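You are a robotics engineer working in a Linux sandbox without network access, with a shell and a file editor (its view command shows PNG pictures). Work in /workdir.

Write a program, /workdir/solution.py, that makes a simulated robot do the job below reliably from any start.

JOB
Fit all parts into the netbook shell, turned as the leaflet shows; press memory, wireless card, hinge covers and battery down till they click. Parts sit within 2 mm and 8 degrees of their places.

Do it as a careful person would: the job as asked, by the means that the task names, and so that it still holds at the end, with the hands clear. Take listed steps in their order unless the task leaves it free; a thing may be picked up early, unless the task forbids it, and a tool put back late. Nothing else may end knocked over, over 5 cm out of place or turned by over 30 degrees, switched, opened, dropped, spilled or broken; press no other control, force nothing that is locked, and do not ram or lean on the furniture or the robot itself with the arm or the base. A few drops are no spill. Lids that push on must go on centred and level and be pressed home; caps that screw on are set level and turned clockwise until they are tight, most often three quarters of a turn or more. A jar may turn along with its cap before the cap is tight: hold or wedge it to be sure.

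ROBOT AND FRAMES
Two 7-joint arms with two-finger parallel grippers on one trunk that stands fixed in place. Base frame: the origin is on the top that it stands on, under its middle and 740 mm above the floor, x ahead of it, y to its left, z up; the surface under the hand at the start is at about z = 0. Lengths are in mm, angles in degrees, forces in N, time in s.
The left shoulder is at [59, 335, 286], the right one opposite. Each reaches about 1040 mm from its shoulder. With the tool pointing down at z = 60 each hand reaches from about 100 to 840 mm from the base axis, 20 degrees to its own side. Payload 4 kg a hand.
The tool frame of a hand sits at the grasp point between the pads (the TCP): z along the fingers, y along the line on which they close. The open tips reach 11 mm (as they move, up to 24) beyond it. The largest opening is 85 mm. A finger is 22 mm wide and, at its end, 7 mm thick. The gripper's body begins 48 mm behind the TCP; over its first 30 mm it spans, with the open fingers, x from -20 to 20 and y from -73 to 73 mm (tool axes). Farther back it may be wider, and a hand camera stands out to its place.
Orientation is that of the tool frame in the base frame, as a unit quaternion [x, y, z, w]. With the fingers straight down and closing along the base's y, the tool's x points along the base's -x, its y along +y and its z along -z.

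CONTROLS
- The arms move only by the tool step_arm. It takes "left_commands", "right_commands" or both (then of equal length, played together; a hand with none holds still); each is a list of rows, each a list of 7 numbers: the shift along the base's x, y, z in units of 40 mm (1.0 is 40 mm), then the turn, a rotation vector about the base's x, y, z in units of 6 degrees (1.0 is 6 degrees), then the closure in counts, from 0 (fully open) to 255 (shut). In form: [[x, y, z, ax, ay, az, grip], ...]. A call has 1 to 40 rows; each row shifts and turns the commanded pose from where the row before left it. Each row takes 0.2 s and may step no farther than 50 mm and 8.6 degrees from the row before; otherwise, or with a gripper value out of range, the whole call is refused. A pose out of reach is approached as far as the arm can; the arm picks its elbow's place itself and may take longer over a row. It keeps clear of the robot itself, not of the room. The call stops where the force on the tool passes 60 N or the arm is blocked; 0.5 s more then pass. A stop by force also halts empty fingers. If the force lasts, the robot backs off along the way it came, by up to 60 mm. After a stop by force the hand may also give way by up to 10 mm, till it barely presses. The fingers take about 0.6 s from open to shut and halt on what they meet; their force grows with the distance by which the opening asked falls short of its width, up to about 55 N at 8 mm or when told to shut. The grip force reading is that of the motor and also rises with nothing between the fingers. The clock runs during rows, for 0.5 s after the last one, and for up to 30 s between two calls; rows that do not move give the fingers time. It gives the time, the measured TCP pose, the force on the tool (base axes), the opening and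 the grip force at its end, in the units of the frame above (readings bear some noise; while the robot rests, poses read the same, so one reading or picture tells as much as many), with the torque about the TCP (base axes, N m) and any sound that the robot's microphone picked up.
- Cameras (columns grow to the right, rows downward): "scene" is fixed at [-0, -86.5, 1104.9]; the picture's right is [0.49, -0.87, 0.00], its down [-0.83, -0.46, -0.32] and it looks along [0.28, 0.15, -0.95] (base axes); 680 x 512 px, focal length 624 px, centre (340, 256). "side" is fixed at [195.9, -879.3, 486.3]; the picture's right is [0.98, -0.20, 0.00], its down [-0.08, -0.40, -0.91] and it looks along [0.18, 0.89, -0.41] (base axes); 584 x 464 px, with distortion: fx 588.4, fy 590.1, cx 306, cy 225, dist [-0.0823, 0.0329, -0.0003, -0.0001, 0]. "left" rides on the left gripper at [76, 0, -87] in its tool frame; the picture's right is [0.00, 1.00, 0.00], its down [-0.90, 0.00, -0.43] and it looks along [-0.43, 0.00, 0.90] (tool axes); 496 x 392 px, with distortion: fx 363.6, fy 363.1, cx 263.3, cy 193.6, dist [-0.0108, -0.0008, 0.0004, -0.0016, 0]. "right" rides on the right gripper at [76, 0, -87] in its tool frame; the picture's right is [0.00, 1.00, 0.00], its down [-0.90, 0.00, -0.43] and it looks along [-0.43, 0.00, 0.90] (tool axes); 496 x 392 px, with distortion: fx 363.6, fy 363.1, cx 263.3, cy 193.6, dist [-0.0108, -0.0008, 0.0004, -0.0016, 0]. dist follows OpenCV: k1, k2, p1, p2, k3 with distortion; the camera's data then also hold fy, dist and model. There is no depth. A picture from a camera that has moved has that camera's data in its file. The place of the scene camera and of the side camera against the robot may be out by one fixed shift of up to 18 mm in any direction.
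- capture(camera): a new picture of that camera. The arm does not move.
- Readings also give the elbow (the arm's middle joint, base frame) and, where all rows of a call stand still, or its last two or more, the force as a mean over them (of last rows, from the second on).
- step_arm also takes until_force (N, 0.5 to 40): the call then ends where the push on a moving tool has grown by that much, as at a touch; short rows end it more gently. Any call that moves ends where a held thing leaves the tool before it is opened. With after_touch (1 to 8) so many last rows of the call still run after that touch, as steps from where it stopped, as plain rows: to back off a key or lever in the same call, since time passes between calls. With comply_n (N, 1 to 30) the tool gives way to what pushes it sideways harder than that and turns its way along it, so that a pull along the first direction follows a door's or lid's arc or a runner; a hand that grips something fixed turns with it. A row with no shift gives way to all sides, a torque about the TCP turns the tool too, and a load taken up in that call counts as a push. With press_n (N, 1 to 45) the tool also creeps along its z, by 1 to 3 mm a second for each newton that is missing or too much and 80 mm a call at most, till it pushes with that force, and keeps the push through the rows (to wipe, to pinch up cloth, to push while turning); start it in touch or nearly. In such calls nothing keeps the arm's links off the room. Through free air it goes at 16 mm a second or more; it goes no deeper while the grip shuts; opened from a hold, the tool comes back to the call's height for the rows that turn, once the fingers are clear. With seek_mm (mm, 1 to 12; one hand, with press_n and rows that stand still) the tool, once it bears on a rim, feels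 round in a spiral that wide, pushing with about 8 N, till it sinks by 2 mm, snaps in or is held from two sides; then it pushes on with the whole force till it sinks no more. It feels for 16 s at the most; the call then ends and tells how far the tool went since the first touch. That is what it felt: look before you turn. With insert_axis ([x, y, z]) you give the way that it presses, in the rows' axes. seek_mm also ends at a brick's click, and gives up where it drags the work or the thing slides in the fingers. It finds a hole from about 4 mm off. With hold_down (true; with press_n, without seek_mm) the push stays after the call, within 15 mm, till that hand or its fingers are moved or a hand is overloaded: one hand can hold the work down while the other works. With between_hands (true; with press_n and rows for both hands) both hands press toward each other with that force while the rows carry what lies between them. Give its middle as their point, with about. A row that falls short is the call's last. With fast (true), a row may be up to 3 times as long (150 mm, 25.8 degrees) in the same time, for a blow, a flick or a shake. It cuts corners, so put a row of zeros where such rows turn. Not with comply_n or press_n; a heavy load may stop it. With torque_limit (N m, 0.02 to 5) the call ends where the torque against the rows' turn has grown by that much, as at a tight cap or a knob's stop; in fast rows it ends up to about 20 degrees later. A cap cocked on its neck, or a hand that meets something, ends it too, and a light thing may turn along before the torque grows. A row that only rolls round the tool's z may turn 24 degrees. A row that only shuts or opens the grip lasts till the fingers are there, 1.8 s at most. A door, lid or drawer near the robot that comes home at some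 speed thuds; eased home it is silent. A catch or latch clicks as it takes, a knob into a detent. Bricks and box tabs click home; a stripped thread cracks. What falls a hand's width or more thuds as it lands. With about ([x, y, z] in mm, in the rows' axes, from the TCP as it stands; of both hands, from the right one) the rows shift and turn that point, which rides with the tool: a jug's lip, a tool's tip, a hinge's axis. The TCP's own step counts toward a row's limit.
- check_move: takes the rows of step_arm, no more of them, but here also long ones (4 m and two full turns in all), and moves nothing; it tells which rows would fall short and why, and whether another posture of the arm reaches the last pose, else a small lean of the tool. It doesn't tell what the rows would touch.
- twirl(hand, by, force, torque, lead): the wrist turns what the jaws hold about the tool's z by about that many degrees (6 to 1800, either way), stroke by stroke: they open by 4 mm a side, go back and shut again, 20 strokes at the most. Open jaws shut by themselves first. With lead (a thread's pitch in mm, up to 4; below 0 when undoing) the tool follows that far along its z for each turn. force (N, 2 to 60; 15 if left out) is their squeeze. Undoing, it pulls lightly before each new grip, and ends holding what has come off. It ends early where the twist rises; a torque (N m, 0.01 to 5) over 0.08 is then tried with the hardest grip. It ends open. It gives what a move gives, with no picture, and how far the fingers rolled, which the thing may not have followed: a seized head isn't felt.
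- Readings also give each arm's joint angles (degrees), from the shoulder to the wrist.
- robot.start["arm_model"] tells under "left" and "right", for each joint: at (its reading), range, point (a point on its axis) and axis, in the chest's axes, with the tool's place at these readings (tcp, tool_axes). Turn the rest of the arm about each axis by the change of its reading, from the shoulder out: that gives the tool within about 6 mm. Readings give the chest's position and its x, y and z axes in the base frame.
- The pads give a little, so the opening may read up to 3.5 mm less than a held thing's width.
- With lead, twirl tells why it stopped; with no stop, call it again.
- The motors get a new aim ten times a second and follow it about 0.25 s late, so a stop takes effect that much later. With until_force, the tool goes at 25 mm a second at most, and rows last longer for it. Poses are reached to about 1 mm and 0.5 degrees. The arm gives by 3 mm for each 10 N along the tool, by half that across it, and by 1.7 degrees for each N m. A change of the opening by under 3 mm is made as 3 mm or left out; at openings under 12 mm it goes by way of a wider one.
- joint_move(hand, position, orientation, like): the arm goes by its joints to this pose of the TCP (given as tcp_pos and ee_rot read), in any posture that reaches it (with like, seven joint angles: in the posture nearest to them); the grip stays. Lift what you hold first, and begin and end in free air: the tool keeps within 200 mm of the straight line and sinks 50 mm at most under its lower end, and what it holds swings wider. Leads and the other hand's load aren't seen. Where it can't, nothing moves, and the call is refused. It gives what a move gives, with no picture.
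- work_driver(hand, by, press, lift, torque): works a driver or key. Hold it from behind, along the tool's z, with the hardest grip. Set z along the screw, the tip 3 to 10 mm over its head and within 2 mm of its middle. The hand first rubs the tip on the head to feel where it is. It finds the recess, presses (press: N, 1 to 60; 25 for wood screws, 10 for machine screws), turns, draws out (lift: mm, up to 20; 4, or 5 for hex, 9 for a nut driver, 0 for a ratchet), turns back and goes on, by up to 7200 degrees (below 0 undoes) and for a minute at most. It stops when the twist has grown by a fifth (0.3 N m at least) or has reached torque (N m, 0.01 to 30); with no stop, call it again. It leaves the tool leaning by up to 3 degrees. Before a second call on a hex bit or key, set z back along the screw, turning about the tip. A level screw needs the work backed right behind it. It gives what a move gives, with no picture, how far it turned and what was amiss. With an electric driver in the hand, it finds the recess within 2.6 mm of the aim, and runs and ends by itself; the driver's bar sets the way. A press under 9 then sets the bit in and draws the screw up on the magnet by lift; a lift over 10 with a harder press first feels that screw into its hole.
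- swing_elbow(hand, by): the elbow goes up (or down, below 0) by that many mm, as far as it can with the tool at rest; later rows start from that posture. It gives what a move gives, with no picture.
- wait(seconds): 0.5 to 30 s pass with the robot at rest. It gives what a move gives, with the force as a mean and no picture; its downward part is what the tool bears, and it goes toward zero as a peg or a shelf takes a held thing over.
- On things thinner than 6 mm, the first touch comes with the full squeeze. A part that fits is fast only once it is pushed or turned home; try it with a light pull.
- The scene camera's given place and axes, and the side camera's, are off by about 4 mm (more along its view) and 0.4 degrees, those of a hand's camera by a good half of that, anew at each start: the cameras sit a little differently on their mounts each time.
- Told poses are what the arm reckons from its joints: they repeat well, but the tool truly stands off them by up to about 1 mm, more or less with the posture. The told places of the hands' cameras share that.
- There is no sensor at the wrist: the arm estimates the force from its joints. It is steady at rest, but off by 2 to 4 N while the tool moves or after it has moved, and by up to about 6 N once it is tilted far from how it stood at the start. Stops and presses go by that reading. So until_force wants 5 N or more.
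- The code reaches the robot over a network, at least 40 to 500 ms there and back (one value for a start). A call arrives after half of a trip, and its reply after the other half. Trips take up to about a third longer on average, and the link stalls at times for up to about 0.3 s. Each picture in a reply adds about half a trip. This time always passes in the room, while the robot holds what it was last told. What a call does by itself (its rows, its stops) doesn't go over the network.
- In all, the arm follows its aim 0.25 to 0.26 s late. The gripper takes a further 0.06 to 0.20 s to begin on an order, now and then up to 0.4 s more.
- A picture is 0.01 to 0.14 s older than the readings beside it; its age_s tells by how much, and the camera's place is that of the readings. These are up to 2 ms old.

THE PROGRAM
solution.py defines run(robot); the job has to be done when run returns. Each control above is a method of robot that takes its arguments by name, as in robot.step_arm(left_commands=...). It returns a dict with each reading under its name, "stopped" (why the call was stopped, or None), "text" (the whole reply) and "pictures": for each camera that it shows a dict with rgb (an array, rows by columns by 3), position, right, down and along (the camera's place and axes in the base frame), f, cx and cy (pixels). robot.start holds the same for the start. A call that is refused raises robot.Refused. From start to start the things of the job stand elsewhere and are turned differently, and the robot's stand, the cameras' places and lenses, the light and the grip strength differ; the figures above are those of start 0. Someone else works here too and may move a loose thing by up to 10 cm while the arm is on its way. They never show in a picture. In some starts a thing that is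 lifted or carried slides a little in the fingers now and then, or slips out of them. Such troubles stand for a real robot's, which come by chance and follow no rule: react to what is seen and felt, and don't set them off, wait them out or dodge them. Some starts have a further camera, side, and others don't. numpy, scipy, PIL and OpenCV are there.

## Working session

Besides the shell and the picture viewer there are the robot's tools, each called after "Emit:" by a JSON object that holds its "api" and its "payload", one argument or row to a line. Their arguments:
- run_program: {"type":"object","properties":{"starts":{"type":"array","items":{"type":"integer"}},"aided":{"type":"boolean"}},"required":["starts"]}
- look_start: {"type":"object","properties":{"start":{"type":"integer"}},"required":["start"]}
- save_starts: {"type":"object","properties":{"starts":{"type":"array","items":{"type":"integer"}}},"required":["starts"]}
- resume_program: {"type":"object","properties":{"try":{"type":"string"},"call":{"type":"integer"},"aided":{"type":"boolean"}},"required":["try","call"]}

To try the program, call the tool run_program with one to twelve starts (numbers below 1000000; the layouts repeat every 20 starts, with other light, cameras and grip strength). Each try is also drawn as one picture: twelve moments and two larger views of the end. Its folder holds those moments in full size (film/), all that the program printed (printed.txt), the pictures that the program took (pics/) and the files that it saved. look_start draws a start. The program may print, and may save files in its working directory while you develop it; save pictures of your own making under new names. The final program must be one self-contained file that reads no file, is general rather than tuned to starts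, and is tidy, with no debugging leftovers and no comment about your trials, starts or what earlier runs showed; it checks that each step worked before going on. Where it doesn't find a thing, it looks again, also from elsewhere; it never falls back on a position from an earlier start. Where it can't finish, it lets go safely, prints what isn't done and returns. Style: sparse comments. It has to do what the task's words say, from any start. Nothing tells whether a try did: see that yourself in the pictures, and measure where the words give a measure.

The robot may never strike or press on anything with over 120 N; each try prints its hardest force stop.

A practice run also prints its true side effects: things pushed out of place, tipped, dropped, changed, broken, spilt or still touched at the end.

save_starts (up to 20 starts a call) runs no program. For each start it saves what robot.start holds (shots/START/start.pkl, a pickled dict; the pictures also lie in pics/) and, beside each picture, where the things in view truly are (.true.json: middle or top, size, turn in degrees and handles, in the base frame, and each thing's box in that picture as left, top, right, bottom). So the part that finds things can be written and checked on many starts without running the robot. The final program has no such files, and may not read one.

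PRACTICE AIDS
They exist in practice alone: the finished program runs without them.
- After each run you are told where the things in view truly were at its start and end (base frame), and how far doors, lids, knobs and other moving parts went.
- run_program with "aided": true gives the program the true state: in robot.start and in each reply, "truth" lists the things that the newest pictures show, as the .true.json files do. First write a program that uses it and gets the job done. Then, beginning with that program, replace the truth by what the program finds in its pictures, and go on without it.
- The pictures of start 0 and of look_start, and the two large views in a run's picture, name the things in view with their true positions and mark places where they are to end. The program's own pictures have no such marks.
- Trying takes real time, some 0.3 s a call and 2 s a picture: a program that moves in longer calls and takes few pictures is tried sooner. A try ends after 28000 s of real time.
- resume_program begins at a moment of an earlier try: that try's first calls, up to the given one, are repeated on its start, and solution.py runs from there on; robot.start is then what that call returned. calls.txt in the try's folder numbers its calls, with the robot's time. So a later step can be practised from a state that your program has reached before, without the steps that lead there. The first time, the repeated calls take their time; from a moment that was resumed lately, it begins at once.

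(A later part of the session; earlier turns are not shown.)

```bash
cd /workdir && cat src/c_models.py; cat rv.py m21.py t20.py t14.py ev.py
```

```text
FLOOR = 3.0
MAT_THICKNESS = 8.0
CLICK_TRAVEL = 1.1


def rounded(w, d, r):
    arcs = [np.radians(90 * k + np.linspace(0, 90, 5)) for k in range(4)]
    return np.vstack([c + r * np.c_[np.cos(a), np.sin(a)]
                      for c, a in zip(np.roll(oblong(0, 0, w - 2 * r, d - 2 * r), 2, 0), arcs)])


def ring(stuff, inner, outer, z0, z1):
    return [prism(stuff, np.array([inner[k - 1], outer[k - 1], outer[k], inner[k]]), z0, z1) for k in range(len(inner))]


def wall(stuff, a, b, z0, z1):
    """A 2 mm wall to the right of the line from a to b, bevelled toward that line."""
    a, b = np.array(a, float), np.array(b, float)
    out = unit([b[1] - a[1], a[0] - b[0]])
    foot, top = (np.array([a + t * out, a + 2 * out, b + 2 * out, b + t * out]) for t in (0, 1.85))
    return stack(stuff, (foot, z0), (foot, z1 - 1.1), (top, z1))


def pocket(x, y, w, d):
    corners = oblong(x, y, w + 0.75, d + 0.75)
    ways = unit(corners - np.roll(corners, 1, 0))
    return [wall('grey', corners[k - 1] - 2 * ways[k], corners[k] + 2 * ways[k], FLOOR, FLOOR + 3.5) for k in range(4)]


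def socket(x, y, w, d, arm):
    w, d = w / 2 + 0.38, d / 2 + 0.38
    lines = np.array([[[w, -d - 2], [w, d + 2]], [[w + 2, d], [w - arm, d]], [[w - arm, -d], [w + 2, -d]]])
    return [wall('black', *(side * line + [x, y]), 2, 6.5) for side in (-1, 1) for line in lines]


def peg(stuff, x, y, z0, z1):
    return stack(stuff, (circle(x, y, 3.7, 10), z0), (circle(x, y, 3.7, 10), z1 - 2.4), (circle(x, y, 0.8, 10), z1))


def holes(places, z, diameter, collar=0):
    return ([mark('gold', circle(x, y, collar), z) for x, y in places if collar]
            + [mark('hole', circle(x, y, diameter, 12), z, 2) for x, y in places])


def shell_solids():
    """x runs to the right in the leaflet, y to the back, z up from the mat."""
    inner = rounded(260, 178, 6)
    solids = [prism('white', inner, 0, FLOOR)] + ring('white', inner, rounded(266.3, 184.3, 9.15), 0, 10)
    for place in ((0, 63, 186, 44), (52, 9, 45, 45), (55, -64, 54, 39), (-50, -72, 36, 24),
                  (-114, -71, 20, 28), (114, -71, 20, 28), (117, 20, 18, 14)):
        solids += pocket(*place)
    solids += [peg('grey', x, -64, FLOOR, 13) for x in (19, 91)]
    solids += [peg('grey', x, y, FLOOR, 11) for x in (-114, 114) for y in (50, 74)]
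    for x, y in ((87, -15), (87, -33), (-37, 26), (9, -10), (-115, 26)):
        solids += [peg('grey', x, y, FLOOR, 12), prism('grey', circle(x, y, 9), FLOOR, 5.5)]
    return solids + [prism('grey', circle(x, y, 7.1), FLOOR, 5.5) for x, y in ((117, -24), (-115, -44), (-33, -44))]


def board_solids():
    holder = circle(-32, -24, 25.1)
    return ([box('green', 0, 0, 140, 86, 0, 2), box('label', -22, 17, 24, 24, 2, 3.2),
             box('metal', -62, -4, 16, 26, 2, 14), box('metal', -62, -25, 16, 17, 2, 15),
             box('black', 24, -24, 50.2, 16.2, 2, 4), box('black', 46, 22, 22.1, 16.1, 2, 4),
             box('black', 18, 12, 12, 12, 2, 2.5), prism('metal', circle(-32, -24, 19.4, 20), 2, 3.3),
             peg('hole', -45, 17, 2, 11.5), peg('hole', 1, 17, 2, 11.5)]
            + [wall('black', holder[k - 1], holder[k], 2, 5) for k in range(len(holder))]
            + socket(24, -24, 67.7, 30, 16.2) + socket(46, 22, 30, 27, 5.4)
            + holes([(-62, 34), (16, 34), (62, -2)], 2, 4.5, 9.3))


def rounded_box(stuff, w, d, h, r):
    ways = unit(list(itertools.product((0, 1), repeat=3))[1:])
    corner = np.array([w, d, h]) / 2 - r + r * ways
    return Solid(np.vstack([corner * signs for signs in itertools.product((-1, 1), repeat=3)]) + UP * h / 2, stuff)


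def tapered(stuff, w, d, z0, z1, z2, inset):
    return stack(stuff, (oblong(0, 0, w, d), z0), (oblong(0, 0, w, d), z1), (oblong(0, 0, w - 2 * inset, d - 2 * inset), z2))


def tip_reach(width):
    """How far the finger tips reach beyond the TCP at this opening."""
    return math.sqrt(57.5 ** 2 - (width / 2 - 5.5) ** 2) - 33


def pad_solids(width):
    tip, a = tip_reach(width), np.radians(np.linspace(0, 90, 5))
    side = np.vstack([[11, tip - 37.4], np.c_[6.3 + 4.7 * np.cos(a), tip - 4.7 + 4.7 * np.sin(a)]])
    side = np.vstack([side, side * [-1, 1]])
    return [Solid([[x, s * (width / 2 + y), z] for x, z in side for y in span], stuff)
            for s in (-1, 1) for stuff, span in (('black', (0.1, 1.6)), ('grey', (1.6, 6.7)))]


@functools.lru_cache(maxsize=None)
def fingers(width):
    """A hull of both fingers at this opening (whole mm), in the tool's frame."""
    tip = tip_reach(width)
    levels = ((22, 7, tip), (22, 7, tip - 13), (28, 30, tip - 49), (40, 34, tip - 75))
    return Model([stack('black', *[(oblong(0, s * (width + thick) / 2, wide, thick), z) for wide, thick, z in pair])
                  for s in (-1, 1) for pair in zip(levels, levels[1:])], 9)


WRIST = Model([box('black', 0, 0, 44, 160, -80, -42), prism('black', circle(0, 0, 92, 12), -260, -66),
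               prism('black', circle(0, 0, 130, 12), -360, -260), box('black', 66, 0, 72, 96, -125, -69),
               box('black', -54, 0, 28, 60, -118, -72), box('black', 57, 0, 56, 96, -185, -145)], 14)


class Grip:
    """A pair of opposite faces: their middle, the axis between them, and their extent (across, along the axis, up)."""

    def __init__(self, middle, axis, size, cost=0.0):
        self.middle, self.axis, self.size, self.cost = np.array(middle, float), np.array(axis, float), size, cost


def grip_x(x, y, w, d, z0, z1, cost=0.0):
    return Grip((x, y, (z0 + z1) / 2), (1, 0, 0), (d, w, z1 - z0), cost)


def grip_y(x, y, w, d, z0, z1, cost=0.0):
    return Grip((x, y, (z0 + z1) / 2), (0, 1, 0), (w, d, z1 - z0), cost)


def grips_box(x, y, w, d, z0, z1, cost=0.0):
    return [grip_x(x, y, w, d, z0, z1, cost), grip_y(x, y, w, d, z0, z1, cost)]


def grips_block(w, d, h):
    return grips_box(0, 0, w, d, 0, h) + [Grip((0, 0, h / 2), (0, 0, 1), (w, h, d))]


def grips_round(diameter, h):
    return ([Grip((0, 0, h / 2), rz(a)[:, 0], (2, diameter, h)) for a in range(0, 180, 15)]
            + [Grip((0, 0, h / 2), UP, (0.7 * diameter, h, 0.7 * diameter))])


class Sign:
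    """A dark patch in a lighter surround, on the face whose frame is given; plain faces have less contrast than least."""

    def __init__(self, face, dark, light, least=0.3):
        self.normal, self.least = face[:3, 2], least
        self.dark, self.light = (apply(face, np.c_[points, np.zeros(len(points))]) for points in (dark, light))


class Kind:
    """A sort of thing. turns: in how many turns about z it is alike (0: in all); flips: alike upside down;
    rests: which of its directions may point up besides z; signs: what tells a block's faces apart."""

    def __init__(self, name, solids, grips=(), turns=1, flips=False, rests=(), signs=(), spacing=1.6):
        self.name, self.model, self.grips, self.signs = name, Model(solids, spacing), grips, signs
        self.turns, self.flips, self.rests = turns, flips, unit([UP, *rests])
        self.flip = frame(turn([180, 0, 0]), 2 * self.model.middle)
        self.stuff = np.bincount(self.model.skin_stuffs).argmax()

    def twins(self):
        """The moves after which a block fills nearly the same room, one for each side that its top may face."""
        size, middle = self.model.size, self.model.middle
        turns = [turn(v) for v in ([0, 0, 0], [180, 0, 0], [90, 0, 0], [-90, 0, 0], [0, 90, 0], [0, -90, 0])]
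        return [frame(R, middle - R @ middle) for R in turns if np.abs(np.abs(R @ size) - size).max() < 1.3]

    def alike(self):
        """The moves after which it looks the same."""
        moves = [flat(0, 0, 0, 360 * k / (self.turns or 24)) for k in range(self.turns or 24)]
        return moves + [T @ self.flip for T in moves if self.flips]

    def apart(self, A, B):
        """How far its corners lie apart in two poses."""
        corners = np.array(list(itertools.product(*zip(self.model.low, self.model.high))))
        return min(np.linalg.norm(apply(A @ T, corners) - apply(B, corners), axis=1).max() for T in self.alike())

    def resting(self, up):
        """If this direction of it points up: on which of its rests it comes to lie, and through what angle it falls."""
        ups = np.array([rz(360 * k / (self.turns or 24)) @ up for k in range(self.turns or 24)])
        if self.flips:
            ups[:, 2] = np.abs(ups[:, 2])
        nearness = (ups @ self.rests.T).max(0)
        return self.rests[nearness.argmax()], math.degrees(math.acos(min(1.0, nearness.max())))


ANY_FACE = ((1, 0, 0), (0, 1, 0), (0, 0, -1))
INLET_ENDS = [frame(np.array([[0, 0, s], [s, 0, 0], [0, 1, 0]]), (9 * s, 0, 10)) for s in (-1, 1)]

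SHELL = Kind('shell', shell_solids(), spacing=2.2)
SPEAKER = Kind('speaker', [box('black', 0, 0, 20, 28, 0, 14.4), mark('metal', circle(0, 0, 16, 20), 14.4),
                           mark('black', circle(0, 0, 13, 20), 14.4, 2)], grips_block(20, 28, 14.4), 2, rests=ANY_FACE,
               signs=[Sign(flat(0, 0, 14.4), circle(0, 0, 9), circle(0, 0, 14.5))])
READER = Kind('card reader', [box('yellow', 0, 0, 36.1, 24.1, 0, 10.3), mark('black', oblong(0, 0, 27, 3), 10.3)],
              grips_block(36, 24, 10.3), 2, rests=ANY_FACE,
              signs=[Sign(flat(0, 0, 10.3), oblong(0, 0, 16, 0.5), oblong(0, 0, 16, 12))])
DRIVE = Kind('flash drive', [box('metal', 0, 0, 54, 39, 0, 10), mark('label', oblong(0, 0, 42, 30), 10),
                             mark('orange', oblong(0, 10.5, 42, 9), 10, 2)], grips_box(0, 0, 54, 39, 0, 10), spacing=2)
PORT = Kind('port board', [box('green', 0, 0, 44, 34, 0, 1.8), box('metal', 13, 0, 16, 28, 1.8, 12)]
            + holes([(-15, -9), (-15, 9)], 1.8, 5.2, 9.3), grips_box(13, 0, 16, 28, 1.8, 12))
INLET = Kind('charging inlet', [box('purple', 0, 0, 18, 14, 0, 14.4)]
             + [mark('black', circle(0, 0, 5, 12), 0).moved(T) for T in INLET_ENDS], grips_block(18, 14, 14.4), 2,
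             rests=ANY_FACE, signs=[Sign(T, circle(0, 0, 1.5), circle(0, 0, 7.5)) for T in INLET_ENDS], spacing=1.2)
BUFFER = Kind('drive buffer', [prism('red', circle(0, 0, 11, 20), 0, 13)] + holes([(0, 0)], 13, 4.4),
              grips_round(11, 13), 0, flips=True, rests=[(1, 0, 0)], spacing=1.2)
BOARD = Kind('main board', board_solids(), [grip_y(-3, -24, 18, 34.8, 2, 6.5), grip_y(51, -24, 18, 34.8, 2, 6.5, 4),
                                            grip_x(46, 22, 34.8, 31.8, 2, 6.5, 4), grip_x(-62, -4, 16, 26, 2, 14, 4)],
             spacing=2.2)
# The coin's side mirrors the ground, so only its top is looked for.
COIN = Kind('coin cell', [Solid(prism('mirror', circle(0, 0, 24, 24), 0, 5).points, 'mirror', True)], grips_round(24, 5), 0)
WIRELESS = Kind('wireless card', [box('red', 0, 0, 30, 27, 0, 1.6), mark('gold', oblong(0, -11.7, 26, 3.6), 1.6),
                                  box('metal', 0, 2, 20, 15, 1.6, 3.9)], grips_box(0, 0, 30, 27, 0, 3.6))
MEMORY = Kind('memory module', [box('blue', 0, 0, 67.6, 30, 0, 1.7), mark('gold', oblong(0, -13, 62, 3.6), 1.7)]
              + [box('black', x, 3, 11, 13, 1.7, 3.6) for x in (-24, -8, 8, 24)], [grip_y(0, 0, 67.6, 30, -1.2, 3.6)])
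FAN = Kind('fan', [box('black', 0, 0, 45, 45, 0, 10.6), mark('hole', circle(0, 0, 40.6, 24), 10.6),
                   mark('black', circle(0, 0, 17), 10.6, 2), mark('metal', circle(0, 0, 13.6), 10.6, 3)],
           grips_box(0, 0, 45, 45, 0, 10.6), 4, spacing=2)
SINK = Kind('heat sink', [box('copper', 0, 0, 34.4, 34, 0, 12), box('copper', 0, 0, 58, 12, 0, 1.6)]
            + holes([(-23, 0), (23, 0)], 1.6, 5), grips_box(0, 0, 34.4, 34, 0, 12), 2)
HINGE = Kind('hinge', [box('metal', 0, 0, 24, 36, 0, 2), tapered('metal', 14, 10, 2, 15, 18, 2)]
             + holes([(0, -12), (0, 12)], 2, 5.2), grips_box(0, 0, 14, 10, 2, 15), 2,
             rests=[(0.91, 0, -0.41), (0, 0.72, -0.7)], spacing=1.4)
COVER = Kind('hinge cover', [rounded_box('black', 19.2, 15.2, 18, 2)], grips_block(19, 15, 18), 2, rests=ANY_FACE,
             signs=[Sign(frame(turn([180, 0, 0])), oblong(0, 0, 9, 5), rounded(16.8, 12.8, 4), 0.6)], spacing=1.2)
BATTERY = Kind('battery', [box('black', 0, 0, 186, 44, 0, 19), mark('label', oblong(0, 0, 90.4, 30.4), 19),
                           mark('print', oblong(28, 0, 24, 16), 19, 2)],
               [grip_y(x, 0, 30, 44, 0, 19, abs(x) / 10) for x in (0, 25, -25, 50, -50)], spacing=2.5)
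STRIP = Kind('foam strip', [box('grey', 0, 0, 60, 8, 0, 7)], turns=2)
PAD = Kind('foam pad', [box('grey', 0, 0, 20, 24, 0, 7)], turns=2)
MAT = Kind('mat', [box('mat', 0, 0, 700, 310, 0, MAT_THICKNESS)], turns=2, spacing=3)
CLICKING = MEMORY, WIRELESS, COVER, BATTERY
LEAFLET = Model([stack('label', (oblong(0, 1, 423, 2), 0), (oblong(0, 138, 423, 2), 275))], 6)
from fake import *
def rviews(run,st,pick=lambda c:True,final=True):
    S=load(run,st,only=());idx=[k for k,c in enumerate(S) if pick(c)];S=load(run,st,only=set(idx));V=[]
    for k in idx:
        c=S[k];m,g=(S[-1] if final else c)['cal'][c['hand']];v=View(c,c['hand'],m,(85 if c['width'] is None else c['width']),g,c.get('balls',np.array([[59,y,z,48] for y in(335,-335) for z in range(30,300,30)])));v.g=g;v.tag=c['tag'];v.c_=c;v.k=k;V.append(v)
    return V,S
def rbench(c):
    b=Bench([]);b.table=c['table'];b.things=[Thing(KINDS[n],T) for n,T,_ in c['things']];return b
from rv import *
def rjob(run,st,k):
    """job with the hull charted from the survey, things as at picture k"""
    V,S=rviews(run,st,lambda c:c['tag'] in('first','over','survey','calib') and not any(s for _,_,s in c['things']))
    first=next(c for c in S if c['tag'].startswith('inspect'))
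    r=Fake(st%20);j=Job(r);b=j.bench;b.table=first['table'];b.things=[Thing(KINDS[n],T) for n,T,_ in first['things']];j.shell.thing=b.things[0]
    b.place_wall(b.things[0].pose);j.chart(V)
    b.things=[Thing(KINDS[n],T) for n,T,_ in S[k]['things']];j.shell.thing=b.things[0]
    for t,(n,T,s) in zip(b.things,S[k]['things']):
        if s:
            seat=min((x for x in j.seats if x.kind is t.kind and not x.thing and x.on.thing),key=lambda x:norm(x.poses()[0][:3,3]-T[:3,3]),default=None)
            if seat: seat.thing,t.seat=t,seat
    return j,V,S
def hullpic(b,name='v/a.png'):
    h=b.heights();im=cv2.applyColorMap((np.clip(h/285,0,1)**.4*255).astype(np.uint8),cv2.COLORMAP_TURBO)[80:280,110:370][::-1,::-1]
    cv2.imwrite(name,cv2.resize(im,None,fx=4,fy=4,interpolation=cv2.INTER_NEAREST))
if __name__=='__main__':
    j,V,S=rjob(15,13,76);b=j.bench;hullpic(b)
    th=next(t for t in b.loose() if t.kind is PORT);seat=next(s for s in j.seats if s.kind is PORT)
    p=Planner(b,j.hands,th,collections.Counter());print(p.straight(seat),p.detour(seat),len(list(p.takes(42))))
    print(b.heights(th)[b.cells(th.middle)],b.hull[b.cells(th.middle)])
    V2,_=rviews(15,13,lambda c:c['n']==334);v=V2[0];cv2.imwrite('v/b.png',draw(v,[(MAT.model,b.things[1].pose)],2))
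# t20.py run starts : replays track with a perturbed start
from rv import *
import dev
run=int(sys.argv[1]);rng=np.random.default_rng(1);last=[]
dev.note=lambda *a:last.append(a[1])
for st in map(int,sys.argv[2:]):
    S=load(run,st,only=());ks=[k for k,c in enumerate(S[:-1]) if c['tag'] in('carry','press') or (c['tag']=='hover' and S[k-1]['tag']=='carry')]
    S=load(run,st,only=set(ks));D=[];t0=time.time()
    for k in ks:
        c=S[k];m,g=c['cal'][c['hand']];v=View(c,c['hand'],m,(85 if c['width'] is None else c['width']),g,np.array([[59,y,z,48] for y in(335,-335) for z in range(30,300,30)]));b=rbench(c)
        after=S[k+1]['things'][0][1];name='-'
        j=Job.__new__(Job);j.bench=b;j.shell=Seat(SHELL,None,0,0,0,0);j.shell.thing=b.things[0];res=[];j.seats=[]
        for t,x in zip(b.things,c['things']):
            if x[2]: s=Seat(t.kind,j.shell,0,0,0,0);s.thing,t.seat=t,s;j.seats.append(s)
        if c['hold']:
            h=c['hold'][0];name=h[0]
            i=min((i for i,x in enumerate(c['things']) if x[0]==h[0] and not x[2]),key=lambda i:norm((S[k+1]['things'][i][1]-v.tool@h[1])[:3,3]) if i<len(S[k+1]['things']) else 999)
            b.things[i].pose=v.tool@h[1]
        for d in((0,0,0),(*rng.uniform(-3,3,2),rng.uniform(-.7,.7))):
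            j.put(b.things[0],c['things'][0][1]@flat(d[0],d[1],0,d[2]));ok=j.track(j.shell,[v]);T=b.things[0].pose
            res.append((twist_between(after,T)[[0,1,2,5]],last[-1].score,last[-1].count))
        D.append(np.r_[res[0][0],T[2,3]-b.table-8,res[0][1]])
        if any(norm(r[0][:2])>.6 or abs(r[0][3])>.3 for r in res): print('  ',k,c['tag'],name,*['%s %.2f n%d'%r for r in res])
    D=np.array(D);print(st,len(D),'mean',D.mean(0),'sd',D.std(0),'smin %.2f %.1fs'%(D[:,-1].min(),(time.time()-t0)/len(D)/2),flush=True)
from rv import *
import types,collections
run=int(sys.argv[1]);L=[]
def note(*a):
    if isinstance(a[1],Fit): L.append((a[0].strip(),a[1].score,a[1].count,twist_between(a[2],a[1].pose)))
import dev;dev.note=note
R=collections.defaultdict(list)
for st in map(int,sys.argv[2:]):
    V,S=rviews(run,st,lambda c:c['hold'],final=False);g=None
    for v in V:
        c=v.c_;name,hold=c['hold'][0]
        if c['tag'] in('carry','set down'): g=hold;h=hold
        if name=='drive buffer':continue
        job=Job.__new__(Job);job.bench=rbench(c)
        th=min((t for t in job.bench.things if t.kind.name==name),key=lambda t:min(norm(t.pose[:3,3]-(v.tool@hold)[:3,3]),1e9 if c['tag'] not in('carry','set down') else 1e9))
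        hand=types.SimpleNamespace(held=th,hold=h,grasped=g,part_width=round(c['width']+1),look=lambda:v)
        L.clear();t0=time.time();job.in_hand(hand);h=hand.hold
        R[name].append([L[0][1],L[1][1],time.time()-t0,*twist_between(g,h)[:3]])
        if len(L)>2: print(st,v.k,name,c['tag'],L[0][1:],L[2][1:]);h=g
for k,v in R.items(): v=np.array(v);print('%-16s'%k,len(v),'min %.2f'%v[:,0].min(),np.median(v,0),'maxgain %.2f'%(v[:,1]/v[:,0]).max(),abs(v[:,3:]).max(0))
import sys,re
run,starts=sys.argv[1],sys.argv[2:]
for s in starts:
    print('##### start',s)
    n=t=0;kind=''
    for l in open(f'runs/{run}_start{s}/log.txt'):
        m=re.match(r'  #(\d+)( t(\d+))?',l)
        if m:
            n=int(m.group(1)); t=int(m.group(3) or t)
            if 'REFUSED' in l or 'passed its limit' in l or 'blocked' in l or 'thud' in l or 'crack' in l: print(n,t,'   ',l.strip()[:30],'...',l.strip()[-130:])
            continue
        if re.match(r'(BARRED|NOT TAKEN|PUT ASIDE|SLIPPED|SITS NOT|SEARCH|sought|Trace|   slid|PLAN .* None)',l): print(n,t,kind,'|',l.strip()[:110])
        elif l.startswith('===='): kind=l.strip()[5:]
```

```bash
cd /workdir && cat ed.py; grep -ho "heard[^']*" runs/01[45]_start*/log.txt | sort | uniq -c | sort -rn | head; python3 ev.py 015 7 | tail -30
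```

```text
def sub(p,a,b):
    p='/workdir/src/'+p if '/' not in p and p[1]=='_' else p
    s=open(p).read();assert s.count(a)==1,(p,a,s.count(a));open(p,'w').write(s.replace(a,b))
     79 heard: snap
##### start 7
374 560 FILL drive buffer | NOT TAKEN
858 1202 FILL battery | sought 2.2717916391293826 [1.04 2.89 2.27] [ 3.1 -0.9  5.6]
867 1211 FILL battery | slid s0.69 n222 [-0.26  0.05 -2.02  0.   -1.21 -0.1 ]
876 1237 FILL battery | sought -0.0604573509185542 [ 3.8  -1.66 -0.06] [-1.   0.7  5.7]
1070 1462 PRESS battery | SITS NOT hinge s0.64 n188 [-0.16 -0.62 -0.37  1.83  3.96 -0.42]
```

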